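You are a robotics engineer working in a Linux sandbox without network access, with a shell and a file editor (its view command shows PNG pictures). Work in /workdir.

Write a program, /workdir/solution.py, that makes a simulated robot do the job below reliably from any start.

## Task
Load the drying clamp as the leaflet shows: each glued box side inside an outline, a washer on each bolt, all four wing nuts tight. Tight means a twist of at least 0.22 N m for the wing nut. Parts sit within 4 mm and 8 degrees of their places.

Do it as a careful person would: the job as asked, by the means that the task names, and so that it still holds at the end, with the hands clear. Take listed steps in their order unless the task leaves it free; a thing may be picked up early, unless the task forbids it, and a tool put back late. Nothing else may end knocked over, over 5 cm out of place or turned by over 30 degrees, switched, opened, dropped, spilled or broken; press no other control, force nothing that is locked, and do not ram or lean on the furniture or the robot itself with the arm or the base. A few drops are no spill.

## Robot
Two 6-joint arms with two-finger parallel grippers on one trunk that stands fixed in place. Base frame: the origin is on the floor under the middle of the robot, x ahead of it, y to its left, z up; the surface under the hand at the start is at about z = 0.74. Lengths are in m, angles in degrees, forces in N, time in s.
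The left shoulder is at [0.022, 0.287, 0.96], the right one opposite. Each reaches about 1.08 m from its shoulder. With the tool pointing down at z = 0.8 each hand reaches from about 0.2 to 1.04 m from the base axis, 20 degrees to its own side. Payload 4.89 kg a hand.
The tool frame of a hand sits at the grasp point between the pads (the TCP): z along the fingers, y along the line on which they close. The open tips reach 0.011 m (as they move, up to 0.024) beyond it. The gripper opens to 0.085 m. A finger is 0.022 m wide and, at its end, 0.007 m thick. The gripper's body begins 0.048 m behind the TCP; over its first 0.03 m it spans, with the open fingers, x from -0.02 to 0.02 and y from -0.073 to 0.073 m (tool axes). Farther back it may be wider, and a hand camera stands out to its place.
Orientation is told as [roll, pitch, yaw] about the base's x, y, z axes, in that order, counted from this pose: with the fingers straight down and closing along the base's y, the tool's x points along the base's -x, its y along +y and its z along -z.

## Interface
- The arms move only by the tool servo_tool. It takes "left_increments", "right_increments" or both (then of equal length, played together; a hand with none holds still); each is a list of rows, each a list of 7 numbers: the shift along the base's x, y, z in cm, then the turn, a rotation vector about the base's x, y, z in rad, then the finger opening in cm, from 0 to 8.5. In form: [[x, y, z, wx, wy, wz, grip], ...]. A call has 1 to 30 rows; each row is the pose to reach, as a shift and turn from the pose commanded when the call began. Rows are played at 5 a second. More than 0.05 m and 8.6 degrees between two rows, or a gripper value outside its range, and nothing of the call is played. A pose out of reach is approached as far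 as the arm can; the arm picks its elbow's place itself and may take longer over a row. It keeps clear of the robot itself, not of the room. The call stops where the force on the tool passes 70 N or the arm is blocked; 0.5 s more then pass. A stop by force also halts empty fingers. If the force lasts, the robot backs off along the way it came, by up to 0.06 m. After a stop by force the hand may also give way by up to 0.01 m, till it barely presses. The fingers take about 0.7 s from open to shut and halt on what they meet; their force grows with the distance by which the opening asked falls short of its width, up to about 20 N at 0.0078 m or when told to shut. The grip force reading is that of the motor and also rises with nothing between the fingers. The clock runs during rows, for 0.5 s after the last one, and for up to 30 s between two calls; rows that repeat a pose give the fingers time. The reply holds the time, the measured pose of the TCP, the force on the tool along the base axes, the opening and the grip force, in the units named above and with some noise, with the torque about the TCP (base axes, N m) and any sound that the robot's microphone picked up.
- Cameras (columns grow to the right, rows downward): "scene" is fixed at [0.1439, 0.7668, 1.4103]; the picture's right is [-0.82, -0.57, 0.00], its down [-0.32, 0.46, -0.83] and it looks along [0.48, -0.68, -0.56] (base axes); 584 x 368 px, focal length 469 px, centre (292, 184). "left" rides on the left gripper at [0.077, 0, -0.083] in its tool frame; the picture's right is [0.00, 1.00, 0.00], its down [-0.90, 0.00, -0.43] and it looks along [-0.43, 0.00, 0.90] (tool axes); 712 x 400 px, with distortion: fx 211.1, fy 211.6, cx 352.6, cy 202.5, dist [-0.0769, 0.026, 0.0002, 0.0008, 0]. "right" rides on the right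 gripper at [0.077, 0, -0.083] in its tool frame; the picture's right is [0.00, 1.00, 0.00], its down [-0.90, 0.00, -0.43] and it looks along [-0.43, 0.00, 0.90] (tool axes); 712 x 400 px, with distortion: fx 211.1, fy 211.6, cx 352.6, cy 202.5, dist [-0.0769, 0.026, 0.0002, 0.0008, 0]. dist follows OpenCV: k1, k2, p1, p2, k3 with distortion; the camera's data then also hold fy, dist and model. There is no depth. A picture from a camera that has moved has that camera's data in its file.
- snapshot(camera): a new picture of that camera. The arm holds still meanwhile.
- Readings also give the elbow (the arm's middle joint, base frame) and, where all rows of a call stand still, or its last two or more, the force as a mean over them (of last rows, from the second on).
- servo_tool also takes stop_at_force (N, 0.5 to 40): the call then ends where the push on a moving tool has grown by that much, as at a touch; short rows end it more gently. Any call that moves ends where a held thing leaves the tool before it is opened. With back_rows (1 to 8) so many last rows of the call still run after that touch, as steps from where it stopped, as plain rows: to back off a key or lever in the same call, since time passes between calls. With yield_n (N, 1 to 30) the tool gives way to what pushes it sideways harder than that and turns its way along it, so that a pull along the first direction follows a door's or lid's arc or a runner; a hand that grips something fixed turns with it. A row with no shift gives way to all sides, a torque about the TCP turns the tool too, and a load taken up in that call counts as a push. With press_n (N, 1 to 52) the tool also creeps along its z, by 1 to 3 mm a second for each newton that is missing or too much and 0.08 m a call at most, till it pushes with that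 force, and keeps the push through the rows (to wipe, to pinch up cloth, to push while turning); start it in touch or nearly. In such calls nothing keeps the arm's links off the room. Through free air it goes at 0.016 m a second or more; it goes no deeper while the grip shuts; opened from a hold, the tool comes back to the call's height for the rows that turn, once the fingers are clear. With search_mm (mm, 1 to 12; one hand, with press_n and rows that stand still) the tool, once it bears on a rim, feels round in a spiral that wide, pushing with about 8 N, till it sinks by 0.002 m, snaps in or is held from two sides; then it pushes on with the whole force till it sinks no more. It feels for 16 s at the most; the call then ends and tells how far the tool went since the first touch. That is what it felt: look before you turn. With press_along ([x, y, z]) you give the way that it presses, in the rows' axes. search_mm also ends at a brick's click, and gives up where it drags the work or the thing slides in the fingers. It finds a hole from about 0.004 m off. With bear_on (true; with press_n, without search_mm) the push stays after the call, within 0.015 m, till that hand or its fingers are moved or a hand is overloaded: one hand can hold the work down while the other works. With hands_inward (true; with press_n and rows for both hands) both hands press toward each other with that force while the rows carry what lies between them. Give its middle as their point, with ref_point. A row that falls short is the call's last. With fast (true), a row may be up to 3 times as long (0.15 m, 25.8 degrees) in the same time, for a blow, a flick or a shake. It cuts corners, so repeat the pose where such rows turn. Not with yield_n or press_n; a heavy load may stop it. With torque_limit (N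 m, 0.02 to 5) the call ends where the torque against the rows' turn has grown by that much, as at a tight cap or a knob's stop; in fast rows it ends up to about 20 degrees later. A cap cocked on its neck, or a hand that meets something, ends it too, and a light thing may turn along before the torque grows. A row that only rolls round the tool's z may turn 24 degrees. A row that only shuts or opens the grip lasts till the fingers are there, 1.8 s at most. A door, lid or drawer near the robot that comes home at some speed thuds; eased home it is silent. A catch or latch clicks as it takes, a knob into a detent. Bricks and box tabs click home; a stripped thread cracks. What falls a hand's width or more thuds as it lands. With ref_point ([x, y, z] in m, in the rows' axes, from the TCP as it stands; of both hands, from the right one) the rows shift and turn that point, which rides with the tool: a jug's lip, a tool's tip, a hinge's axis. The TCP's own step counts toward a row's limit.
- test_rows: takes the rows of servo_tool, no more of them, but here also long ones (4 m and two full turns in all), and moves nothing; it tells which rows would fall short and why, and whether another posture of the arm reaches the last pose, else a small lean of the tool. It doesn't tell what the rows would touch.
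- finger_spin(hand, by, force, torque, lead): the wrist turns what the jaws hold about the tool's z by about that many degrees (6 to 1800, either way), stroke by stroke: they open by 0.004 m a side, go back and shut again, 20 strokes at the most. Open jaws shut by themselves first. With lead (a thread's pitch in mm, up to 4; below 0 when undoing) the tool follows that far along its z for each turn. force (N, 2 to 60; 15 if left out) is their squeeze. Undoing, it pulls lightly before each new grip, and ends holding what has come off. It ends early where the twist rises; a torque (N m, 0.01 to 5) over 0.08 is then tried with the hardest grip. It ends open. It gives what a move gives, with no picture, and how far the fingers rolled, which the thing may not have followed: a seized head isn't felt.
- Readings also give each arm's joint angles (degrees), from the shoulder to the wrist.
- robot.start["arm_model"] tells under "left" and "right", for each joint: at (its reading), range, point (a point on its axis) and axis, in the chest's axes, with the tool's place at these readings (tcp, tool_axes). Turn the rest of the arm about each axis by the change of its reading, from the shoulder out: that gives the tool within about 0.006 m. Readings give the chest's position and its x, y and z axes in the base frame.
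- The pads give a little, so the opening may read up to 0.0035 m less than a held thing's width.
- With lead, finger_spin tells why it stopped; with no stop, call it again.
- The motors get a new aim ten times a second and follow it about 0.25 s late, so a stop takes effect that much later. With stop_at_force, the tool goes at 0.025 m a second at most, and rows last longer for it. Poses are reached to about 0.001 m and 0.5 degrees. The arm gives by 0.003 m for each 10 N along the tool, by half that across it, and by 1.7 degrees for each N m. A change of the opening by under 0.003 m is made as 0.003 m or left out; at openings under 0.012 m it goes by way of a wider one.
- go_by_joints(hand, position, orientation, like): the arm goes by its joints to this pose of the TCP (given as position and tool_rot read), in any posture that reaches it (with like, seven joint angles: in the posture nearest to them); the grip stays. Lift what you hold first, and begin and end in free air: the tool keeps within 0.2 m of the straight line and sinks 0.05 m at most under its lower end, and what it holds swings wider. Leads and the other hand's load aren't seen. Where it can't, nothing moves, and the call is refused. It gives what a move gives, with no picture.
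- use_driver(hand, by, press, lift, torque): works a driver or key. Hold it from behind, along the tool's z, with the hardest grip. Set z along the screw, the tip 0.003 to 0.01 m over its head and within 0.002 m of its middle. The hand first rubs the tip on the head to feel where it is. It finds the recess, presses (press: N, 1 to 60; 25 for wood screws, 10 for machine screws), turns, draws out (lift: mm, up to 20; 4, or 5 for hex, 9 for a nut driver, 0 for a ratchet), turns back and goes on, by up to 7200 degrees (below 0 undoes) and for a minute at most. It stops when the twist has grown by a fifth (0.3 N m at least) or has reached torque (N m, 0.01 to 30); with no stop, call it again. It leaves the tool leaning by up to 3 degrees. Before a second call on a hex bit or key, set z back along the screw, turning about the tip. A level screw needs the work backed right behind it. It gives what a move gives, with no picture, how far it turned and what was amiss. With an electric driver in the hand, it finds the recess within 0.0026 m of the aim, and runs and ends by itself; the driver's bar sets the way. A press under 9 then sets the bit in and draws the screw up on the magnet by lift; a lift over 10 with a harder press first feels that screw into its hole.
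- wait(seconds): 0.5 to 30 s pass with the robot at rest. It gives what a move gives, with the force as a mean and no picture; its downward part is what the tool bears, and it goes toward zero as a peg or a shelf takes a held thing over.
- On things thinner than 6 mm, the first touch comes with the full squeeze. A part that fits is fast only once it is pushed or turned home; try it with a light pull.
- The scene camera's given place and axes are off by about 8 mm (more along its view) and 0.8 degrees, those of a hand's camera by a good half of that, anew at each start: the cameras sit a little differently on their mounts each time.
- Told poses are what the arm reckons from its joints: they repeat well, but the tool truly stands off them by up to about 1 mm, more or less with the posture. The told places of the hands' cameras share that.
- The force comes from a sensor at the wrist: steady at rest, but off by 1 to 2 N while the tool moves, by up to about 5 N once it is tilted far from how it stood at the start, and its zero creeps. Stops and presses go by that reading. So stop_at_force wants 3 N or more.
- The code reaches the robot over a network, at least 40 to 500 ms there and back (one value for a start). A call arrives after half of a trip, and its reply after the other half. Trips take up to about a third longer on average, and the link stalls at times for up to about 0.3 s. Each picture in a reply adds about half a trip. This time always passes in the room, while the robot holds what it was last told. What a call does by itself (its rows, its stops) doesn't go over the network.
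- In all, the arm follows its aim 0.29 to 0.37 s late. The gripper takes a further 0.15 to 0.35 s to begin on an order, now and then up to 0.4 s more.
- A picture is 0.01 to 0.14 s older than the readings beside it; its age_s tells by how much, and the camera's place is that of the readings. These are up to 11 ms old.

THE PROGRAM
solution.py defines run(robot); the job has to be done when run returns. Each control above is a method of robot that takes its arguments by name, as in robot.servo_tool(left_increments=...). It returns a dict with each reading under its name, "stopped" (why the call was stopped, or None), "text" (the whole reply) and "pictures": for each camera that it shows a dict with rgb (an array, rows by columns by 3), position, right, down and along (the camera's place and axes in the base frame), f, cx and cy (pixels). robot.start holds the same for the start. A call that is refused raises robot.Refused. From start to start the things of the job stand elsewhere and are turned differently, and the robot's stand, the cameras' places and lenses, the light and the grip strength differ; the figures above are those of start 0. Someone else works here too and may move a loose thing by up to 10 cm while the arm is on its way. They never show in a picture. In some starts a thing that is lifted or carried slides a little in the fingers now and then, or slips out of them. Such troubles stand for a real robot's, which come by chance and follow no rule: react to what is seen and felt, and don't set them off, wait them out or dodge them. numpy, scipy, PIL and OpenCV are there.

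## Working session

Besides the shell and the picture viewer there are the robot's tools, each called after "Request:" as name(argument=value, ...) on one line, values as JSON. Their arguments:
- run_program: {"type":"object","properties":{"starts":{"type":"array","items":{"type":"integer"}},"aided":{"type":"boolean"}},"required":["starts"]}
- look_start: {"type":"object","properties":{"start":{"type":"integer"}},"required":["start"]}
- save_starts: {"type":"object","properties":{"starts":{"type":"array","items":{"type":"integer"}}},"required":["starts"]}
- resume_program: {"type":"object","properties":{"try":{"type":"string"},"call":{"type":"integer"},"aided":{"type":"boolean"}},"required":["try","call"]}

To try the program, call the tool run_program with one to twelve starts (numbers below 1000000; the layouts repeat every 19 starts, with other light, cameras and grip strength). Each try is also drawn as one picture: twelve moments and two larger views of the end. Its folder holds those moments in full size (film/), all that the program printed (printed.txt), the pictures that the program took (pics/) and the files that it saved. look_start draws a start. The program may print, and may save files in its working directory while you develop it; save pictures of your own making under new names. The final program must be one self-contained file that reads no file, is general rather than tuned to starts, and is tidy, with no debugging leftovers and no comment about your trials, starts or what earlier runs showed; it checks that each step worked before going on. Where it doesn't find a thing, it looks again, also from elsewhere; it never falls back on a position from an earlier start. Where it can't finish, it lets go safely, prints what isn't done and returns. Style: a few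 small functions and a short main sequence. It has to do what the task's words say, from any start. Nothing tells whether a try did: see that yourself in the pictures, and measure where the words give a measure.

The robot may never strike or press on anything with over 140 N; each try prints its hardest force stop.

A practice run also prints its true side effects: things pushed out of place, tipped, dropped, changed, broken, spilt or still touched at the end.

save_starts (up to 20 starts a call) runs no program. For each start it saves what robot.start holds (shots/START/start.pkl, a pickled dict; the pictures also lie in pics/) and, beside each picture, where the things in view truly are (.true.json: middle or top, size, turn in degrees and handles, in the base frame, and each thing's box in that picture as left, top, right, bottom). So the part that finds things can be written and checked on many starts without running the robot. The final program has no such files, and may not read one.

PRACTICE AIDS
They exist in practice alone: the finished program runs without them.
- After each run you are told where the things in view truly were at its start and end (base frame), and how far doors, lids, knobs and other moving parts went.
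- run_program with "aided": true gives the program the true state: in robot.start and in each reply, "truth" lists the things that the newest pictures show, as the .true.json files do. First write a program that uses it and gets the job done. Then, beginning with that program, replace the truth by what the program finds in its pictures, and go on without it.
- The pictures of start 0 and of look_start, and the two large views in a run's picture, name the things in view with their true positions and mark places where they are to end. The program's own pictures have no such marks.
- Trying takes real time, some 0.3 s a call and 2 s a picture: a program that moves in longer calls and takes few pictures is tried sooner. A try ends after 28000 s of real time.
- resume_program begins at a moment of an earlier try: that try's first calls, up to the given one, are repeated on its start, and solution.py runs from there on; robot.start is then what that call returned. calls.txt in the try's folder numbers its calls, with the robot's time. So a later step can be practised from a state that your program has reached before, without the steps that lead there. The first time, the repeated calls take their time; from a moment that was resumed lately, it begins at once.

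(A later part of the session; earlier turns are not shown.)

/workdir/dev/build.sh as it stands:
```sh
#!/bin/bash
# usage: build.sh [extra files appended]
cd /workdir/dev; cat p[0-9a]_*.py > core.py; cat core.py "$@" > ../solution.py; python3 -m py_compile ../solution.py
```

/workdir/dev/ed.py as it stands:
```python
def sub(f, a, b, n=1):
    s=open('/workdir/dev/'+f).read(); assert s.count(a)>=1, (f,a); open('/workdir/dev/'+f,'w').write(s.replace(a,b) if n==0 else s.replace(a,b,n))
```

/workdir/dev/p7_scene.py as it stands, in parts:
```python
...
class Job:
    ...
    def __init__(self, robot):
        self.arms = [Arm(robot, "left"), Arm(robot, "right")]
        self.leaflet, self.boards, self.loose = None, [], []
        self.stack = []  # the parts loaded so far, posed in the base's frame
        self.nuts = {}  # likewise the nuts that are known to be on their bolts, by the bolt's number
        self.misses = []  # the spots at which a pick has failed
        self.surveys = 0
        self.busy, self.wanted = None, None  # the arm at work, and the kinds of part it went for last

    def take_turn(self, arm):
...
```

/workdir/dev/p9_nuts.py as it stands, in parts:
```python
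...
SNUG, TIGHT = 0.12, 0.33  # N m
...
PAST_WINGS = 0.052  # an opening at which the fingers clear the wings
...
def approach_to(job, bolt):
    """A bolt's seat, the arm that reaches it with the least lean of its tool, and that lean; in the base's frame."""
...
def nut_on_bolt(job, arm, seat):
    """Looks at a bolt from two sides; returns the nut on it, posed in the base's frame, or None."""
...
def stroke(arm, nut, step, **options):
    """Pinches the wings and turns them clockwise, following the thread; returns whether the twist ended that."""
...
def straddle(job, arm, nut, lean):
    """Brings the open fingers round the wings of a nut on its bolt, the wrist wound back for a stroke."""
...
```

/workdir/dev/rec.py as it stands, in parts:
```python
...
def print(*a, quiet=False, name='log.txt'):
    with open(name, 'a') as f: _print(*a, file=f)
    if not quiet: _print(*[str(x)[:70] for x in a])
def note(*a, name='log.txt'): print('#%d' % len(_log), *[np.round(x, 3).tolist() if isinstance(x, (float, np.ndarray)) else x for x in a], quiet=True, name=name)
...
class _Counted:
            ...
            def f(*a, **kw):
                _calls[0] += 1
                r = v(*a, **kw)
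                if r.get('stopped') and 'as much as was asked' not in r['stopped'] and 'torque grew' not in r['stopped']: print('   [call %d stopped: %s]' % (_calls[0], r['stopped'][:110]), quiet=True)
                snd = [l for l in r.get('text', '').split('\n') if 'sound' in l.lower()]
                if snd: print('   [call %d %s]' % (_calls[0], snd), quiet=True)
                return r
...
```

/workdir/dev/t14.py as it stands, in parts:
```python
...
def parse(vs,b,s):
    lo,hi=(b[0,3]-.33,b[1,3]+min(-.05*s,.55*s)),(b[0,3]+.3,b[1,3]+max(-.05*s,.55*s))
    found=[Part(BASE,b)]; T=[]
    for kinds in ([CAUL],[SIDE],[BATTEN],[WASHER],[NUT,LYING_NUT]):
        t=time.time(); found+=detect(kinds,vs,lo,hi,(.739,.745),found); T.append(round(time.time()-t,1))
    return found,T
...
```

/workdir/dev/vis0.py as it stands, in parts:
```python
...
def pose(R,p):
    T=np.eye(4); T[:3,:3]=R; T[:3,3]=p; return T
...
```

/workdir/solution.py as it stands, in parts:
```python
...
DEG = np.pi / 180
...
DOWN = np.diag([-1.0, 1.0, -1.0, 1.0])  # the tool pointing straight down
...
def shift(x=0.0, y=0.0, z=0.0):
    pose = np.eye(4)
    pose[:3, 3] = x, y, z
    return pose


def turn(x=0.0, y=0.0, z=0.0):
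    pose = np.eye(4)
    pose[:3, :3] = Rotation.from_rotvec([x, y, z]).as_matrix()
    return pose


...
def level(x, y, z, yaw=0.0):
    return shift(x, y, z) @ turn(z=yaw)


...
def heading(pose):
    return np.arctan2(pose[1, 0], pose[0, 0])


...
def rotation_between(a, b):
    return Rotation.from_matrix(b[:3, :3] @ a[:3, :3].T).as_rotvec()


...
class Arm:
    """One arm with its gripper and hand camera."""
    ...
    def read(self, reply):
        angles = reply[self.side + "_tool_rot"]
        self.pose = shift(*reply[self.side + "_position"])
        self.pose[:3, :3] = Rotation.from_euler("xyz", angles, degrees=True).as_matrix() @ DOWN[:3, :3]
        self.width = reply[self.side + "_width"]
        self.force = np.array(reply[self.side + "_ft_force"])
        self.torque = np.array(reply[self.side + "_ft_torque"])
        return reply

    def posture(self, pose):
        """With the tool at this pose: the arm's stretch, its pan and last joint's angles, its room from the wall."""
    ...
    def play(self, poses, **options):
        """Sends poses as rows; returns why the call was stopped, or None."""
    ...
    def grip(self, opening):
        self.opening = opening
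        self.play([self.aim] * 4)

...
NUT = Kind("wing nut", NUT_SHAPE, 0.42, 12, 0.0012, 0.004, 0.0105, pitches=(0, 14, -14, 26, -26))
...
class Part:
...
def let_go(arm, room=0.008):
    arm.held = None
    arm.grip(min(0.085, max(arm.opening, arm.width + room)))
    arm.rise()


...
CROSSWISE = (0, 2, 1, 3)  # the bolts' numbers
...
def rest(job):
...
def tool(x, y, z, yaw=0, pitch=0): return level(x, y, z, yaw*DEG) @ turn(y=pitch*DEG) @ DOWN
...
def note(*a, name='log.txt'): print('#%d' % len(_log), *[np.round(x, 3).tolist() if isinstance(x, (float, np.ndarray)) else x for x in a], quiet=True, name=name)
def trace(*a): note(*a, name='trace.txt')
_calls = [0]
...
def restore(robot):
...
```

```bash
cd /workdir/dev; cat p8_handle.py
```

```text
# ---------------------------------------------------------------- picking up and putting down

HOVER = 0.010  # a held part's height over the bolts' tips while it is looked at
FINGER_ROOM = 0.004  # beside a part, as the open fingers come down
IN_HAND = np.array([0.0004, 0.002, 0.0012, 0.05, 0.015, 0.015])  # how far a held part may be off, in its own axes
SPIRAL = [0.0005 * np.sqrt(k) * np.array([np.cos(2.4 * k), np.sin(2.4 * k)]) for k in range(14)]


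def clearance(tool, opening, obstacles):
    """How much room the gripper has at a pose, beyond the margin that each obstacle asks for."""
    gripper = gripper_shape(round(1000 * opening))
    points = carry(tool, gripper.points)
    room = points[:, 2].min() - TABLE - 0.0005
    for part in obstacles:
        shape, to_part = part.kind.shape, np.linalg.inv(part.pose)
        if distance(part.pose, tool) < 0.15 + abs(shape.points).max() + 0.2 * np.sin(slant(tool)):
            gap = min(shape.gap(carry(to_part, points)).min(),
                      gripper.gap(carry(np.linalg.inv(to_part @ tool), shape.points)).min())
            room = min(room, gap - (0.001 if part.kind is BOARD else 0.002))
    return room


def grips(part):
    """Ways to hold a part, the handiest first: their cost, the tool's pose in the part's frame, and a lean to it."""
    kind, ways = part.kind, []
    yaws, rolls, lifts = (90, -90), (0, 3, -3, 6, -6), (0, 1.5, 3)
    if kind is WASHER:
        yaws, rolls, lifts = range(-180, 180, 15), (0,), (0,)
    for yaw, along, pitch, roll, lift in product(yaws, kind.shifts, kind.pitches, rolls, lifts):
        tips = shift(0, along / 1000, kind.tips + lift / 1000) @ turn(z=yaw * DEG) @ turn(y=pitch * DEG) @ DOWN
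        back = shift(z=-tip_reach(kind.width))
        cost = abs(along) / 2 + abs(pitch) / 2 + 2 * abs(roll) + 3 * lift + abs(abs(yaw) - 90) / 2
        cost += 8 * (kind is LYING_NUT and (yaw < 0 or pitch > 5))  # held so, it can't be stood up in one go
        ways.append((cost, tips @ back, np.linalg.inv(back) @ turn(x=roll * DEG) @ back))
    return sorted(ways, key=lambda way: way[0])


def reachable(arm, tool, rise):
    return arm.reaches(tool) and arm.reaches(shift(z=rise) @ tool)


def choose_place(job, arm, held, places):
    """Of places in the base's frame, the one to which the arm can bring a part held so with least turn, or None."""
    tools = [(arm.clamp @ place, arm.clamp @ place @ np.linalg.inv(held.pose)) for place in places]
    for place, tool in sorted(tools, key=lambda entry: abs(arm.posture(entry[1]).roll)):
        over_bolts = arm.clamp[2, 3] + BOLT_LENGTH + HOVER - place[2, 3]
        if reachable(arm, tool, over_bolts) and clearance(tool, held.kind.width + 0.008, job.obstacles(arm)) > -0.001:
            return place
    return None


def plan_grasp(job, arm, part, fits):
    """The cheapest grip with room round it whose hold fits what is to come: its cost, the grip and its lean."""
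    others, best = [other for other in job.obstacles(arm) if other is not part], None
    opening = part.kind.width + 2 * FINGER_ROOM
    for cost, grip, lean in grips(part):
        tool = part.pose @ grip @ lean
        if best and cost >= best[0]:
            break
        if reachable(arm, tool, 0.03):
            room = min(clearance(tool, opening, others),
                       part.kind.shape.gap(carry(grip @ lean, gripper_shape(round(1000 * opening)).points)).min() - 0.001)
            cost += 10000 * max(0, -room) + abs(arm.posture(tool).roll)
            if room > -0.003 and (not best or cost < best[0]) and fits(Part(part.kind, np.linalg.inv(grip))):
                best = cost, grip, lean
    return best


def fetch(job, kinds, fits, arms=None):
    """Picks up the best part of these kinds whose hold fits, strays on the clamp first; returns the arm, or None."""
    plans, job.wanted = [], ANY_NUT if NUT in kinds else kinds
    for part in [part for part in job.loose if part.kind in kinds]:
        for arm in arms or sorted(job.arms, key=lambda arm: arm is not job.nearer_arm(part.middle())):
            plan = plan_grasp(job, arm, part, lambda held: fits(arm, held))
            if plan:
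                doubt = 400 * max(0, part.kind.support + 0.1 - part.support)
                misses = sum(distance(part.pose, miss) < 0.02 for miss in job.misses)
                stray = Part(BASE, arm.clamp).covers(part.middle())
                plans.append((plan[0] + doubt + 30 * misses - 100 * stray, arm, part, *plan[1:]))
                break
    if not plans:
        return None
    _, arm, part, grip, lean = min(plans, key=lambda plan: plan[0])
    note('plan', arm.side, part.kind.name, part.pose[:3, 3], [round(float(p[0]), 1) for p in plans], round(slant(grip) / DEG))
    job.misses.append(part.pose)
    pick(job, arm, part, grip, lean)
    job.misses.pop()
    return arm


def confirm(part, views):
    """Brings a part's pose up to date from close pictures."""
    fit = fit_shape(part.kind.shape, part.pose, views, part.kind.spread() / len(views))
    note('confirm', part.kind.name, fit.support, fit.latest, fit.in_view, six(departure(part.pose, fit.pose)), fit.pose[2, 3])
    if min(fit.support, fit.latest + 0.05) < part.kind.support - 0.05 or not looks_right(Part(part.kind, fit.pose), views):
        raise Mishap(f"a {part.kind.name} is not where it was")
    part.pose = fit.pose
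    if slant(fit.pose) < 2.5 * DEG:
        part.pose = level(*fit.pose[:3, 3], heading(fit.pose))


def pick(job, arm, part, grip, lean):
    kind = part.kind
    job.take_turn(arm).opening = 0.085
    job.loose.remove(part)
    views = [arm.look_at(part.middle(), heading(part.pose @ grip @ DOWN), TRANSIT)]
    confirm(part, views)
    arm.opening = kind.width + 2 * FINGER_ROOM
    arm.travel(part.pose @ grip @ lean)
    if arm.feel(shift(z=0.03) @ part.pose @ grip @ lean, 6):
        raise Mishap(f"something is in the way over a {kind.name}")
    arm.play([arm.aim] * 2)
    confirm(part, views + [arm.look()])
    tool = part.pose @ grip @ lean
    arm.settle(shift(z=0.02) @ tool)
    if kind is WASHER:  # so thin a thing needs the finger tips beside its rail, or right down on what it lies on
        arm.feel(shift(z=-0.002) @ tool, step=0.003)
    elif arm.feel(tool, step=0.003):
        arm.move(shift(z=0.001) @ arm.aim, hold=1)
    short = arm.pose[2, 3] - tool[2, 3]
    if short > 0.0045:
        raise Mishap(f"the fingers met something beside a {kind.name}")
    arm.grip(max(0.0, kind.width - 0.012))
    note('picked', kind.name, 'short', short * 1e3, 'width', arm.width * 1e3, arm.force)
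    arm.held, arm.taken_at = Part(kind, np.linalg.inv(shift(z=short) @ grip)), arm.aim
    if not arm.holds():
        raise Mishap(f"the fingers missed a {kind.name}")
    arm.rise()


def measure_hold(arm):
    """Looks how the part lies in the fingers, in which it may have slid; returns the picture."""
    view, kind, expected = arm.look(), arm.held.kind, arm.pose @ arm.held.pose
    if kind is NUT:  # the fingers hide most of it, and it is felt onto its bolt
        return view
    view.screens = []
    starts = [(0, IN_HAND), (0.003, IN_HAND), (0.006, IN_HAND), (0.002, IN_HAND * [1, 3, 3, 4, 2, 2])]
    fits = [fit_shape(kind.shape, shift(z=-sag) @ expected, [view], spread) for sag, spread in starts]
    fit = max(fits, key=lambda fit: fit.support + 0.03 * (fit is fits[0]))
    note('hold', kind.name, [round(float(f.support), 2) for f in fits], fit.in_view, six(departure(expected, fit.pose)), arm.width * 1e3)
    if fit.support < kind.support - 0.1:
        raise Mishap(f"the {kind.name} is not seen in the fingers")
    view.screens = [(kind.shape, fit.pose)]
    if kind is WASHER:  # it tilts freely between the pads, and the bolt levels it
        fit.pose = shift(*(fit.pose - expected)[:3, 3]) @ expected
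    arm.held = Part(kind, np.linalg.inv(arm.pose) @ fit.pose)
    return view


def let_go(arm, room=0.008):
    arm.held = None
    arm.grip(min(0.085, max(arm.opening, arm.width + room)))
    arm.rise()


def set_down(arm, tool):
    """Lowers the held part until it rests, about where the tool has this pose."""
    arm.travel(tool)
    if not arm.feel(shift(z=0.008) @ tool, 6):
        arm.feel(shift(z=-0.005) @ tool, step=0.002)


def tool_for(arm, place, z, aside=(0, 0)):
    """The tool's pose that holds the part over a place, at a height."""
    return shift(*aside, z - place[2, 3]) @ place @ np.linalg.inv(arm.held.pose)


def hover(job, arm, places):
    """Holds the part just over the bolts above one of its places (in the base's frame); returns that place."""
    for _ in range(4):
        place = choose_place(job, arm, arm.held, places)
        if place is None:
            raise Mishap(f"the {arm.held.kind.name} can't be brought to its place as it is held")
        over = tool_for(arm, place, arm.clamp[2, 3] + BOLT_LENGTH + HOVER)
        if distance(arm.pose, over) > 0.01:
            arm.travel(over)
            if arm.feel(over, 6):
                raise Mishap("something is in the way over the clamp")
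        arm.settle(over)
        if not clamp_has_moved(job, arm, measure_hold(arm), 0.0035 if arm.held.kind is NUT else 0.0018):
            if choose_place(job, arm, arm.held, [np.linalg.inv(arm.clamp) @ place]) is not None:
                return place
    raise Mishap("the clamp doesn't stay put")


def slip_over_bolts(arm, place):
    """Feels the part's holes over the bolts' tips."""
    tips = arm.clamp[2, 3] + BOLT_LENGTH
    for aside in SPIRAL:
        arm.settle(tool_for(arm, place, tips + 0.003, aside))
        if not arm.feel(tool_for(arm, place, tips - 0.006, aside), step=0.002):
            note('over', aside * 1e3, arm.force)
            return aside
        note('rim', aside * 1e3, ((arm.pose @ arm.held.pose)[2, 3] - tips) * 1e3, arm.force, arm.torque)
    raise Mishap(f"the {arm.held.kind.name} doesn't go over the bolts")


def lower_into(arm, place):
    """Lowers the held part from over the bolts till it rests; it may have slid in the fingers on the way."""
    kind = arm.held.kind
    aside = (0, 0) if kind is SIDE else slip_over_bolts(arm, place)
    if not arm.feel(tool_for(arm, place, place[2, 3] + 0.006, aside), 7):
        arm.feel(tool_for(arm, place, place[2, 3] - 0.004, aside), step=0.002)
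    highest = place[2, 3] + (0.007 if kind is WASHER else 0.004)  # the finger tips stand out under a washer
    note('put', kind.name, ((arm.pose @ arm.held.pose)[2, 3] - place[2, 3]) * 1e3, arm.force)
    if (arm.pose @ arm.held.pose)[2, 3] > highest:
        measure_hold(arm)
    if (arm.pose @ arm.held.pose)[2, 3] > highest:
        raise Mishap(f"the {kind.name} doesn't go down to its place")


def count_as_loaded(job, arm, part, places):
    """Adds a part to the stack if it lies at one of the places; returns whether it does."""
    for place in places:
        off = departure(arm.clamp @ place, part.pose)
        if np.hypot(*off[:2]) < 0.003 and abs(off[2]) < 0.004 and np.linalg.norm(off[3:]) < 6 * DEG:
            job.stack.append(Part(part.kind, place @ nudge(off * [0.5, 0.5, 0, 0, 0, 0.5])))
            return True
    return False


def load(job, kind, places):
    """Brings a part of this kind to one of its places, and looks that it lies there."""
    for part in job.loose:
        if part.kind is kind and count_as_loaded(job, job.busy, part, places):
            return job.loose.remove(part)
    arm = fetch(job, (kind,), lambda arm, held: choose_place(job, arm, held, places) is not None)
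    if arm is None:
        raise Mishap(f"no {kind.name} was found that can be picked up")
    place = hover(job, arm, places)
    lower_into(arm, place)
    let_go(arm)
    arm.opening = 0.085
    fit = fit_shape(kind.shape, place, [arm.look_at(place[:3, 3], heading(arm.pose @ DOWN), TRANSIT)], kind.spread() / 2)
    note('lies', kind.name, fit.support, fit.in_view, six(departure(place, fit.pose)))
    if fit.support < 0.35 or not count_as_loaded(job, arm, Part(kind, fit.pose), places):
        raise Mishap(f"the {kind.name} doesn't lie at its place")
```

```bash
cd /workdir/dev; cat p9_nuts.py pa_main.py
```

```text
# ---------------------------------------------------------------- wing nuts

LEAD = 0.00125  # of the thread, for each turn
CAUGHT = BOLT_LENGTH - 0.0032  # a nut's height over the base as it catches the thread
SEAT = 3 * (SIDE_HEIGHT + CAUL_HEIGHT) + BATTEN_HEIGHT + WASHER_HEIGHT  # and when it is home
SNUG, TIGHT = 0.12, 0.33  # N m
WING_GRIP = 0.013 + tip_reach(NUT.width)  # the TCP's height over a nut's underside while it is turned
PAST_WINGS = 0.052  # an opening at which the fingers clear the wings
STANDING_SPOTS = list(product((0.20, 0.12, 0.28, 0.04), (-0.26, -0.22, -0.30)))  # outward and ahead from the clamp


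def resting_pitches(held):
    """The tool's pitches at which the held nut would come to stand, or else to lie flat; with the room each needs."""
    axis = (held.pose @ LAID_DOWN if held.kind is LYING_NUT else held.pose)[:3, 2]
    pitches = np.arange(-30, 75, 4) * DEG
    tilts = np.arccos([(turn(y=pitch) @ DOWN)[2, :3] @ axis for pitch in pitches])
    return [(pitches[k], room) for goal, most, room in ((0, 23 * DEG, 0.001), (np.pi / 2, 8 * DEG, -0.003))
            for k in np.argsort(abs(tilts - goal)) if abs(tilts[k] - goal) < most]


def standing_pose(job, arm, held, taker):
    """A tool pose that sets the held nut on the bare table in the taker's reach, or None."""
    obstacles = job.obstacles(arm)
    spots = [arm.clamp[:3, 3] + [x, y * arm.outward, -BASE_HEIGHT] for y, x in STANDING_SPOTS]
    spots = [spot for spot in spots if taker.reaches(level(*spot[:2], TRANSIT) @ DOWN)
             and min(part.kind.shape.gap(carry(np.linalg.inv(part.pose), spot)) for part in obstacles) > 0.045]
    for (pitch, room), spot in product(resting_pitches(held), spots[:4]):
        tool = level(*spot, 75 * DEG * arm.outward) @ turn(y=pitch) @ DOWN
        points = carry(tool @ held.pose, held.kind.shape.points)
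        tool = shift(*spot - [*points.mean(0)[:2], points[:, 2].min()]) @ tool
        if clearance(tool, PAST_WINGS, obstacles) > room:
            return tool
    return None


def stand_nut(job, taker):
    """Stands a nut where the taker can have it: a lying one is taken by its wing tips and turned upright."""
    arm = fetch(job, ANY_NUT, lambda arm, held: standing_pose(job, arm, held, taker) is not None)
    if arm is None:
        raise Mishap("no wing nut was found that can be picked up")
    measure_hold(arm)
    tool = standing_pose(job, arm, arm.held, taker)
    if tool is None:
        raise Mishap("the wing nut can't be stood up as it is held")
    spot = Part(arm.held.kind, tool @ arm.held.pose).middle()
    set_down(arm, tool)
    note('stood', (arm.pose[2, 3] - tool[2, 3]) * 1e3, slant(tool) / DEG, slant(arm.pose @ arm.held.pose @ (LAID_DOWN if arm.held.kind is LYING_NUT else np.eye(4))) / DEG, arm.force)
    let_go(arm, 0.016)
    arm.opening = 0.085
    views = [arm.look_at(spot, yaw * arm.outward, TRANSIT) for yaw in (np.pi / 2, 0)]
    job.loose += detect(ANY_NUT, views, spot[:2] - 0.05, spot[:2] + 0.05, [job.table(arm)])[:1]
    note('stands', [(p.kind is NUT, p.pose[:3, 3].round(3).tolist(), round(float(p.support), 2)) for p in job.loose[-1:]], spot)


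def approach_to(job, bolt):
    """A bolt's seat, the arm that reaches it with the least lean of its tool, and that lean; in the base's frame."""
    seat = shift(*BOLTS[bolt], SEAT)
    for angle, arm in product(np.arange(0, 6, 0.5) * DEG, job.arms):
        pan = arm.posture(arm.clamp @ seat @ DOWN).pan - heading(arm.clamp)
        lean = turn(angle * np.sin(pan), -angle * np.cos(pan))
        highest = arm.clamp @ shift(*BOLTS[bolt], BOLT_LENGTH + HOVER) @ lean @ shift(z=WING_GRIP) @ DOWN
        if arm.posture(highest).stretch < 0.81:
            return seat, arm, lean
    raise Failed("a bolt is out of reach")


def nut_on_bolt(job, arm, seat):
    """Looks at a bolt from two sides; returns the nut on it, posed in the base's frame, or None."""
    job.take_turn(arm).opening = 0.085
    pan = arm.posture(arm.clamp @ seat @ DOWN).pan
    views = [arm.look_at((arm.clamp @ seat)[:3, 3], pan + yaw * DEG, TRANSIT) for yaw in (-40, 50)]
    if clamp_has_moved(job, arm, views[-1], 0.0035):
        raise Mishap("the clamp has been moved")
    spread = [0.0015, 0.0015, 0.003, 0.005, 0.005, 0.15]
    fits = [fit_shape(NUT_SHAPE, arm.clamp @ seat @ level(0, 0, 0.003, yaw * DEG), views, spread) for yaw in range(0, 180, 20)]
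    fit = max(fits, key=lambda fit: fit.support)
    pose = np.linalg.inv(arm.clamp) @ fit.pose
    note('on bolt?', [round(float(f.support), 2) for f in fits], (pose - seat)[:3, 3] * 1e3, heading(pose) / DEG)
    return Part(NUT, level(*pose[:3, 3], heading(pose))) if fit.support > 0.34 else None


def stroke(arm, nut, step, **options):
    """Pinches the wings and turns them clockwise, following the thread; returns whether the twist ended that."""
    before, roll = arm.pose, arm.posture(arm.pose).roll
    angle = min(roll + np.pi / 2, 27 * step)
    angles = np.linspace(0, angle, int(np.ceil(angle / step)) + 1)
    arm.opening = 0.0
    stopped = arm.play([arm.aim @ level(0, 0, a * LEAD / (2 * np.pi), a) for a in angles], **options)
    turned = roll - arm.posture(arm.pose).roll
    aside = arm.clamp[:3, :3].T @ (arm.pose - before)[:3, 3]  # giving way, the tool ends mirrored about the bolt
    nut.pose = shift(*aside[:2] / 2, -turned * LEAD / (2 * np.pi)) @ nut.pose @ turn(z=-turned)
    note('stroke', bool(stopped), round(turned / DEG), arm.width * 1e3, (nut.pose[:3, 3] * 1e3).round(1), arm.force, arm.torque[2])
    if arm.width < NUT.width / 2:
        raise Mishap("the fingers lost a wing nut on its bolt")
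    if stopped and "torque" not in stopped:
        raise Mishap(f"a wing nut's turn was stopped: {stopped}")
    return stopped is not None


def catch_thread(arm, place):
    """Feels the held nut onto its bolt and turns it till it withstands a pull; returns it, posed in the base's frame."""
    tips = arm.clamp[2, 3] + BOLT_LENGTH
    for _ in range(3):
        arm.settle(tool_for(arm, place, tips + HOVER))
        arm.feel(tool_for(arm, place, tips - 0.004), step=0.002)
        note('touch', ((arm.pose @ arm.held.pose)[2, 3] - tips) * 1e3, arm.force)
        arm.play([arm.aim] * 2, press_n=5, search_mm=4)
        pose = np.linalg.inv(arm.clamp) @ arm.pose @ arm.held.pose
        note('searched', (arm.pose @ arm.held.pose - place)[:2, 3] * 1e3, (pose[2, 3] - BOLT_LENGTH) * 1e3, arm.force)
        nut = Part(NUT, level(*pose[:2, 3], CAUGHT, heading(pose)))
        stroke(arm, nut, 12 * DEG, press_n=4, yield_n=2, torque_limit=2 * SNUG)
        if arm.feel(shift(z=0.008) @ arm.aim, 8, 0.002):
            arm.held = None
            return nut
    raise Mishap("the wing nut doesn't catch its thread")


def start_nut(job, arm, seat, lean):
    """Brings a nut to a bolt and starts it on the thread; returns it, posed in the base's frame."""
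    places = [seat @ lean @ turn(z=yaw * DEG) for yaw in range(0, 360, 30)]

    def upright(arm, held):
        return slant(held.pose) < DEG and choose_place(job, arm, held, places) is not None

    for _ in range(4):
        if fetch(job, (NUT,), upright, [arm]):
            place = hover(job, arm, places)
            return catch_thread(arm, place @ turn(z=np.pi / 2 - arm.posture(arm.pose).roll))
        stand_nut(job, arm)
    raise Mishap("no wing nut stays upright")


def straddle(job, arm, nut, lean):
    """Brings the open fingers round the wings of a nut on its bolt, the wrist wound back for a stroke."""
    tools = [arm.clamp @ shift(*nut.pose[:3, 3]) @ lean @ level(0, 0, WING_GRIP, heading(nut.pose) + yaw) @ DOWN
             for yaw in (np.pi / 2, -np.pi / 2)]
    tool = min(tools, key=lambda tool: abs(wrap(arm.posture(tool).roll - 35 * DEG)))
    arm.opening = PAST_WINGS
    if np.linalg.norm((arm.pose - tool)[:3, 3]) > 0.015:
        job.take_turn(arm).travel(tool)
        if clamp_has_moved(job, arm, arm.look(), 0.0035):
            raise Mishap("the clamp has been moved")
        if arm.feel(tool, 5):
            raise Mishap("the fingers met something beside a wing nut")
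        return
    back = arm.posture(tool).roll - arm.posture(arm.aim).roll
    angles = np.linspace(back, 0, int(np.ceil(abs(back) / (22.6 * DEG))) + 1)
    arm.play([arm.aim] + [tool @ turn(z=angle) for angle in angles] + [tool])


def run_nut_down(job, bolt):
    """Runs a nut down a bolt to just short of its seat: pulled home alone, it would tip the stack."""
    seat, arm, lean = approach_to(job, bolt)
    nut = nut_on_bolt(job, arm, seat) or start_nut(job, arm, seat, lean)
    while nut.pose[2, 3] > SEAT + 0.0014:
        straddle(job, arm, nut, lean)
        if stroke(arm, nut, 22.6 * DEG, yield_n=2, torque_limit=SNUG):
            break
    job.nuts[bolt] = nut
    let_go(arm, PAST_WINGS)


def tighten(job, bolt, torque):
    """Turns a bolt's nut till the twist reaches the torque; returns how far it went down."""
    seat, arm, lean = approach_to(job, bolt)
    nut = job.nuts.pop(bolt, None) or nut_on_bolt(job, arm, seat)
    if nut is None:
        raise Mishap("a wing nut is not seen on its bolt")
    start = nut.pose[2, 3]
    while nut.pose[2, 3] > start - 0.005:
        straddle(job, arm, nut, lean)
        if stroke(arm, nut, 7 * DEG, yield_n=2, torque_limit=torque) if torque == SNUG else stroke(arm, nut, 3 * DEG, torque_limit=torque):
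            job.nuts[bolt] = nut
            let_go(arm, PAST_WINGS)
            return start - nut.pose[2, 3]
    raise Mishap("a wing nut turns on and on")


def check_seat(job, bolt):
    seat, arm, _ = approach_to(job, bolt)
    nut = nut_on_bolt(job, arm, seat)
    if nut is None or nut.pose[2, 3] > SEAT + 0.004:
        raise Mishap("a wing nut is not seen down on its washer")


# ---------------------------------------------------------------- the job

CROSSWISE = (0, 2, 1, 3)  # the bolts' numbers


def leaflet(clamp):
    """The parts in the leaflet's order, each with the poses in the base's frame at which it lies right."""
    far_first = sorted(BOLTS, key=lambda bolt: -carry(clamp, [*bolt, 0]) @ [1, 0.5, 0])
    steps, z = [], 0.0
    for kind in (SIDE, CAUL, SIDE, CAUL, SIDE, CAUL, BATTEN, WASHER):
        spots = {CAUL: [(0, 0)], WASHER: far_first}.get(kind, [(0.048, 0), (-0.048, 0)])
        yaws = np.arange(0, 360, 10 if kind is WASHER else 180) * DEG
        steps += [(kind, [level(*spot, z, yaw) for yaw in yaws]) for spot in spots]
        z += kind.shape.prisms[0].top[0, 2]
    return steps


def clear_hand(arm):
    """Returns what the hand still holds to where it was taken, unless that is stuck, and gets the hand clear."""
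    if arm.holds() and not arm.feel(shift(z=0.02) @ arm.aim, 9):
        set_down(arm, arm.taken_at)
    let_go(arm)


def attempt(job, step, *arguments):
    """Does a step; after a mishap it clears the hand, looks round and tries again."""
    for tries in range(8):
        try:
            if tries:
                clear_hand(job.busy)
                if job.wanted and (job.lacks(job.wanted) or tries > 1):
                    look_for_missing(job)
            return step(job, *arguments)
        except Mishap as mishap:
            print(f"Mishap: {mishap}.")
            reason = mishap
    raise Failed(reason)


def load_clamp(job):
    for step in (calibrate, survey):
        for arm in job.arms:
            attempt(job, step, arm)
    save(job)
    rest(job)


def rest(job):
    for kind, places in leaflet(job.arms[0].clamp)[len(job.stack):]:
        attempt(job, load, kind, places)
        save(job)
    for bolt in CROSSWISE:
        if bolt in job.nuts: continue
        attempt(job, run_nut_down, bolt)
        save(job)
    for bolt in CROSSWISE:
        attempt(job, tighten, bolt, SNUG)
    for _ in range(5):
        if max([attempt(job, tighten, bolt, TIGHT) for bolt in CROSSWISE]) < LEAD / 15:
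            break
    else:
        raise Failed("the wing nuts don't stay tight")
    save(job)
    for bolt in CROSSWISE:
        attempt(job, check_seat, bolt)


def run(robot):
    job = Job(robot)
    try:
        load_clamp(job)
        print("The clamp is loaded and its four wing nuts are tight.")
    except Failed as failure:
        print(f"Not done, as {failure}: {len(job.stack)} of 15 parts are loaded, {len(job.nuts)} of 4 wing nuts are on,"
              " and these aren't known to be tight.")
    for arm in job.arms:
        for ending in (clear_hand, Arm.park):
            try:
                ending(arm)
            except Mishap as mishap:
                print(f"Mishap: {mishap}.")
```

```bash
cd /workdir/dev; grep -h "stopped" ../runs/018*/log.txt ../runs/018*/printed.txt 2>/dev/null | cut -c1-170 | sort | uniq -c | sort -rn | head; ls ../runs | tail -8; cat eR.py; cat off.py | head -60
```

```text
      1    [call 913 stopped: stopped in row 4 (left hand): the torque grew by the amount asked; the commanded pose is now the measured one]
      1    [call 887 stopped: stopped in row 2 (left hand): it sank and bears again, or is held from two sides; the commanded pose is now the measured one]
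      1    [call 825 stopped: stopped in row 5 (left hand): the torque grew by the amount asked; the commanded pose is now the measured one]
      1    [call 817 stopped: stopped in row 2 (left hand): it sank and bears again, or is held from two sides; the commanded pose is now the measured one]
      1    [call 700 stopped: stopped in row 8 (left hand): the torque grew by the amount asked; the commanded pose is now the measured one]
      1    [call 674 stopped: stopped in row 2 (left hand): it sank and bears again, or is held from two sides; the commanded pose is now the measured one]
      1    [call 1029 stopped: stopped in row 8 (left hand): the torque grew by the amount asked; the commanded pose is now the measured one]
      1    [call 1021 stopped: stopped in row 2 (left hand): it sank and bears again, or is held from two sides; the commanded pose is now the measured one]
015_start19
015_start24
015_start27
016_start19
016_start24
016_start27
017_start24
018_start24

def load_clamp(job):
    job.__dict__.update(restore(job.arms[0].robot._r).__dict__)
    rest(job)
import pickle, sys, time, glob
sys.path.insert(0, '/workdir/dev')
from core import *
np.set_printoptions(suppress=True, linewidth=170)
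def records(run):
    out = []
    with open(f'/workdir/runs/{run}/views.pkl', 'rb') as f:
        while True:
            try: out.append(pickle.load(f))
            except EOFError: return out
def view(r, mount=None):
    d = dict(r['pic']); d['rgb'] = cv2.imdecode(d['png'], 1)
    return View(d, r['mount'] if mount is None else mount, r['tool'], r['width'], None)
def draw(v, items=(), scale=2, crop=None, label=None, screens=(), mask=False):
    im = cv2.resize(v.rgb.astype(np.uint8)[:, :, ::-1], None, fx=scale, fy=scale, interpolation=cv2.INTER_CUBIC)
    if mask:
        for p in v.gripper.prisms[:-2]:
            uv = v.project(carry(v.tool, np.array(p.edges(.002))[:, :3]))
            for q in (uv + .5)*scale - .5:
                if abs(q).max() < 5000: cv2.circle(im, tuple(np.round(q).astype(int)), 0, (0, 255, 255), -1)
    for it in items:
        shape, pose = it[:2]; col = it[2] if len(it) > 2 else (0, 0, 255)
        s = shape.seen_from(carry(np.linalg.inv(pose), v.camera[:3, 3]))
        P = carry(pose, s[:, :3]); P = P[v.shows(P)]
        for q in (v.project(P) + .5)*scale - .5: cv2.circle(im, tuple(np.round(q).astype(int)), 1 if scale > 2.5 else 0, col, -1)
    if crop is not None:
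        if len(crop) == 2:
            c = v.project(np.array(crop[0], float)[None])[0]; h = crop[1]
            im = cv2.getRectSubPix(im, (int(2*h*scale), int(2*h*scale)), tuple((c*scale).round().clip(0, [im.shape[1]-1, im.shape[0]-1])))
        else: im = im[int(crop[1]*scale):int(crop[3]*scale), int(crop[0]*scale):int(crop[2]*scale)]
    im = np.ascontiguousarray(im)
    if label: cv2.putText(im, label, (3, 14), 0, .45, (0, 0, 255), 1)
    return im
def sheet(ims, cols, out='/workdir/v/a.png'):
    h = max(i.shape[0] for i in ims); w = max(i.shape[1] for i in ims)
    ims = [cv2.copyMakeBorder(i, 0, h-i.shape[0], 0, w-i.shape[1], 0) for i in ims]
    while len(ims) % cols: ims.append(ims[0]*0)
    cv2.imwrite(out, np.vstack([np.hstack(ims[k:k+cols]) for k in range(0, len(ims), cols)]))
def fmt(p):
    return '%.4f %.4f %.4f ' % tuple(p[:3, 3]) + 'r%.1f p%.1f y%.2f' % tuple(Rotation.from_matrix(p[:3, :3]).as_euler('xyz', degrees=True))
def true_base(recs):
    b = [t for r in recs for t in r['truth'] if 'base' in t['name']][0]
    return level(*b['centre'][:2], .752, b['yaw']*DEG)
```

```bash
cd /workdir/dev; python3 - <<'E'
from ed import sub
sub('p7_scene.py', """        self.busy, self.wanted = None, None  # the arm at work, and the kinds of part it went for last
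""", """        self.busy, self.wanted = self.arms[0], None  # the arm at work, and the kinds of part it went for last
""")
sub('p9_nuts.py', """    start = nut.pose[2, 3]
    while""", """    start = nut.pose[2, 3]
    pace = dict(step=7 * DEG, yield_n=2) if torque == SNUG else dict(step=3 * DEG)
    while""")
sub('p9_nuts.py', """        if stroke(arm, nut, 7 * DEG, yield_n=2, torque_limit=torque) if torque == SNUG else stroke(arm, nut, 3 * DEG, torque_limit=torque):
""", """        if stroke(arm, nut, torque_limit=torque, **pace):
""")
E
cat > eP.py <<'E'

def profile(job):
    for bolt in CROSSWISE:
        seat, arm, lean = approach_to(job, bolt)
        nut = nut_on_bolt(job, arm, seat)
        note('tracked', (job.nuts[bolt].pose[:3, 3] * 1e3).round(1), heading(job.nuts[bolt].pose) / DEG % 180, 'seen', heading(nut.pose) / DEG % 180)
        nut = Part(NUT, level(*job.nuts[bolt].pose[:3, 3], heading(nut.pose)))
        straddle(job, arm, nut, lean)
        t0 = arm.torque[2]
        arm.grip(0.0)
        r0, rows = arm.posture(arm.pose).roll, [(0, round(arm.torque[2] - t0, 2))]
        base = arm.aim.copy()
        for k in range(1, 12):
            arm.play([base @ turn(z=1.5 * k * DEG)] * 2)
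            rows.append((round((r0 - arm.posture(arm.pose).roll) / DEG, 1), round(arm.torque[2] - t0, 2)))
            if abs(arm.torque[2] - t0) > 0.36: break
        note('profile', bolt, [(float(a), float(b)) for a, b in rows], arm.width)
        let_go(arm, PAST_WINGS)
_load_clamp = load_clamp
def load_clamp(job):
    _load_clamp(job)
    note('all done; profile follows')
    profile(job)
E
cat > lint.py <<'E'
import ast, sys, builtins, symtable
src = open(sys.argv[1]).read()
top = symtable.symtable(src, 'x', 'exec')
defined = {s.get_name() for s in top.get_symbols() if s.is_assigned() or s.is_imported() or s.is_namespace()} | set(dir(builtins))
used = set()
def walk(t):
    for s in t.get_symbols():
        if s.is_referenced() and (s.is_global() or t is top):
            used.add(s.get_name())
            if s.get_name() not in defined: print('undefined', s.get_name(), 'in', t.get_name(), t.get_lineno())
        if t.get_type() == 'function' and s.is_local() and not s.is_referenced() and not s.get_name().startswith(('_', '.')) and s.get_name() != 'self' and not any(s.get_name() in [f.get_name() for f in c.get_symbols()] for c in t.get_children()):
            print('unused local', s.get_name(), 'in', t.get_name())
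    for c in t.get_children(): walk(c)
walk(top)
print('unused globals', sorted(defined - used - set(dir(builtins))))
tree = ast.parse(src)
attrs = {n.attr for n in ast.walk(tree) if isinstance(n, ast.Attribute) and isinstance(n.ctx, ast.Load)}
for c in [n for n in tree.body if isinstance(n, ast.ClassDef)]:
    print(c.name, 'unused methods', [f.name for f in c.body if isinstance(f, ast.FunctionDef) and f.name not in attrs and not f.name.startswith('__')]) if any(isinstance(f, ast.FunctionDef) and f.name not in attrs and not f.name.startswith('__') for f in c.body) else None
sig = {f.name: f for f in tree.body if isinstance(f, ast.FunctionDef)}
for n in ast.walk(tree):
    if isinstance(n, ast.Call) and isinstance(n.func, ast.Name) and n.func.id in sig and not any(isinstance(a, ast.Starred) for a in n.args) and not any(k.arg is None for k in n.keywords):
        a = sig[n.func.id].args; k = len(n.args) + len(n.keywords)
        if not a.vararg and not a.kwarg and not (len(a.args) - len(a.defaults) <= k <= len(a.args)): print('arity', n.func.id, n.lineno)
print('long lines', [i + 1 for i, l in enumerate(src.split('\n')) if len(l) > 124][:40])
E
./build.sh rec.py eP.py; python3 lint.py ../solution.py; ls ../runs/018_start24 ../runs/015_start27 | head -60
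```

```text
unused local face_a in edge_samples
unused local face_b in edge_samples
unused local look in edge_samples
unused local rounded in edge_samples
unused local spacing in __init__
unused local points in gap
unused local eye in hides
unused local points in hides
unused local margin in hides
unused local sideways in gripper_shape
unused local eye in shows
unused local local in shows
unused local grid in __init__
unused local shape in fit_shape
unused local pose in misfit
unused local mount in misfit
undefined self in top 653
unused local top in looks_right
unused local yaws in guesses
unused local pan in circle_clamp
unused local washer in rail_direction
unused local across in pale_begins
unused local point in pale_begins
unused local aside in survey
unused local axis in resting_pitches
unused local tilts in resting_pitches
unused local taker in standing_pose
unused local pan in nut_on_bolt
unused local spread in nut_on_bolt
unused local seat in start_nut
unused local lean in start_nut
unused local nut in straddle
unused local lean in straddle
unused local z in leaflet
unused local yaws in leaflet
unused local spot in leaflet
undefined STATE in restore 1457
unused globals ['BRIGHT_LINE', 'DARK_LINE', '_look', 'restore', 'show', 'tool']
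long lines [515, 562, 641, 869, 982, 992, 1038, 1184, 1189, 1212, 1229, 1417, 1431, 1443, 1451, 1456, 1478]
../runs/015_start27:
calls.txt
film
film.png
pics
printed.txt
solution.py
state_1051.py
state_1214.py
state_130.py
state_160.py
state_195.py
state_264.py
state_297.py
state_329.py
state_364.py
state_397.py
state_477.py
state_508.py
state_55.py
state_603.py
state_650.py
state_689.py
state_776.py
state_867.py
views.pkl

../runs/018_start24:
calls.txt
film
film.png
pics
printed.txt
solution.py
state_1031.py
state_1121.py
state_702.py
state_827.py
state_915.py
views.pkl
```

```bash
cd /workdir/dev; mkdir -p /tmp/mock; cat > mock.py <<'E'
import os, sys, numpy as np
os.chdir('/tmp/mock')
for f in ('log.txt', 'trace.txt'):
    if os.path.exists(f): os.remove(f)
src = open('/workdir/solution.py').read() + open('/workdir/runs/018_start24/state_1121.py').read()
exec(src)
class Fake:
    class Refused(Exception): pass
    def __init__(s):
        s.p = {'left': tool(.6, .1, 1.0), 'right': tool(.4, -.42, 1.0)}; s.w = {'left': .085, 'right': .085}
        s.start = s.reply(None)
    def reply(s, stopped):
        r = dict(stopped=stopped, text='')
        for k in s.p:
            r[k+'_position'] = s.p[k][:3, 3].tolist(); r[k+'_tool_rot'] = Rotation.from_matrix((s.p[k] @ DOWN)[:3, :3]).as_euler('xyz', degrees=True).tolist()
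            r[k+'_width'] = max(s.w[k], .004); r[k+'_ft_force'] = [0, 0, 0]; r[k+'_ft_torque'] = [0, 0, 0]
        return r
    def servo_tool(s, left_increments=None, right_increments=None, **o):
        k = 'left' if left_increments else 'right'; rows = np.array(left_increments or right_increments)
        assert 1 <= len(rows) <= 30, len(rows)
        P = [shift(*r[:3]/100) @ shift(*s.p[k][:3, 3]) @ turn(*r[3:6]) @ shift(*-s.p[k][:3, 3]) @ s.p[k] for r in rows]
        for a, b in zip([s.p[k]] + P, P):
            w = rotation_between(a, b); roll = np.linalg.norm(np.cross(w, a[:3, 2])) < .01
            assert np.linalg.norm(w) < (24 if roll else 8.6) * DEG and np.linalg.norm((a-b)[:3, 3]) < .05, (w / DEG, (a-b)[:3, 3])
        stopped = None
        if 'torque_limit' in o: P = P[:4]; stopped = 'the torque grew by the amount asked'
        s.p[k] = P[-1]; s.w[k] = rows[-1, 6] / 100
        return s.reply(stopped)
Arm.look = lambda s: None
clamp_has_moved = lambda *a: False
job = restore(Fake())
nut_on_bolt = lambda job, arm, seat: Part(NUT, seat @ level(0, 0, 0, 1.0))
print(len(job.stack), job.nuts.keys())
rest(job); profile(job)
E
python3 mock.py; cut -c1-160 /tmp/mock/log.txt | head -40
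```

```text
19 dict_keys([])
19 dict_keys([])
--- saved at call 1122 stack 19 1
--- saved at call 1123 stack 19 2
--- saved at call 1124 stack 19 3
--- saved at call 1125 stack 19 4
#0 stroke True 20 4.0 [48.0, 51.0, 73.9] [0, 0, 0] 0
#0 stroke True 21 4.0 [-48.0, -51.0, 73.9] [0, 0, 0] 0
#0 stroke True 20 4.0 [-48.0, 51.0, 73.9] [0, 0, 0] 0
#0 stroke True 21 4.0 [48.0, -51.0, 73.9] [0, 0, 0] 0
#0 stroke True 9 4.0 [48.0, 51.0, 73.9] [0, 0, 0] 0
#0 stroke True 9 4.0 [-48.0, -51.0, 73.9] [0, 0, 0] 0
#0 stroke True 9 4.0 [-48.0, 51.0, 73.9] [0, 0, 0] 0
#0 stroke True 9 4.0 [48.0, -51.0, 73.9] [0, 0, 0] 0
--- saved at call 1165 stack 19 4
#0 tracked [48.0, 51.0, 73.9] 28.239 seen 57.296
#0 profile 0 [(0.0, 0.0), (1.5, 0.0), (3.0, 0.0), (4.5, 0.0), (6.0, 0.0), (7.5, 0.0), (9.0, 0.0), (10.5, 0.0), (12.0, 0.0), (13.5, 0.0), (15.0, 0.0), (16.5, 0.0
#0 tracked [-48.0, -51.0, 73.9] 27.835 seen 57.296
#0 profile 2 [(0.0, 0.0), (1.5, 0.0), (3.0, 0.0), (4.5, 0.0), (6.0, 0.0), (7.5, 0.0), (9.0, 0.0), (10.5, 0.0), (12.0, 0.0), (13.5, 0.0), (15.0, 0.0), (16.5, 0.0
#0 tracked [-48.0, 51.0, 73.9] 28.248 seen 57.296
#0 profile 1 [(0.0, 0.0), (1.5, 0.0), (3.0, 0.0), (4.5, 0.0), (6.0, 0.0), (7.5, 0.0), (9.0, 0.0), (10.5, 0.0), (12.0, 0.0), (13.5, 0.0), (15.0, 0.0), (16.5, 0.0
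#0 tracked [48.0, -51.0, 73.9] 27.739 seen 57.296
#0 profile 3 [(0.0, 0.0), (1.5, 0.0), (3.0, 0.0), (4.5, 0.0), (6.0, 0.0), (7.5, 0.0), (9.0, 0.0), (10.5, 0.0), (12.0, 0.0), (13.5, 0.0), (15.0, 0.0), (16.5, 0.0
```

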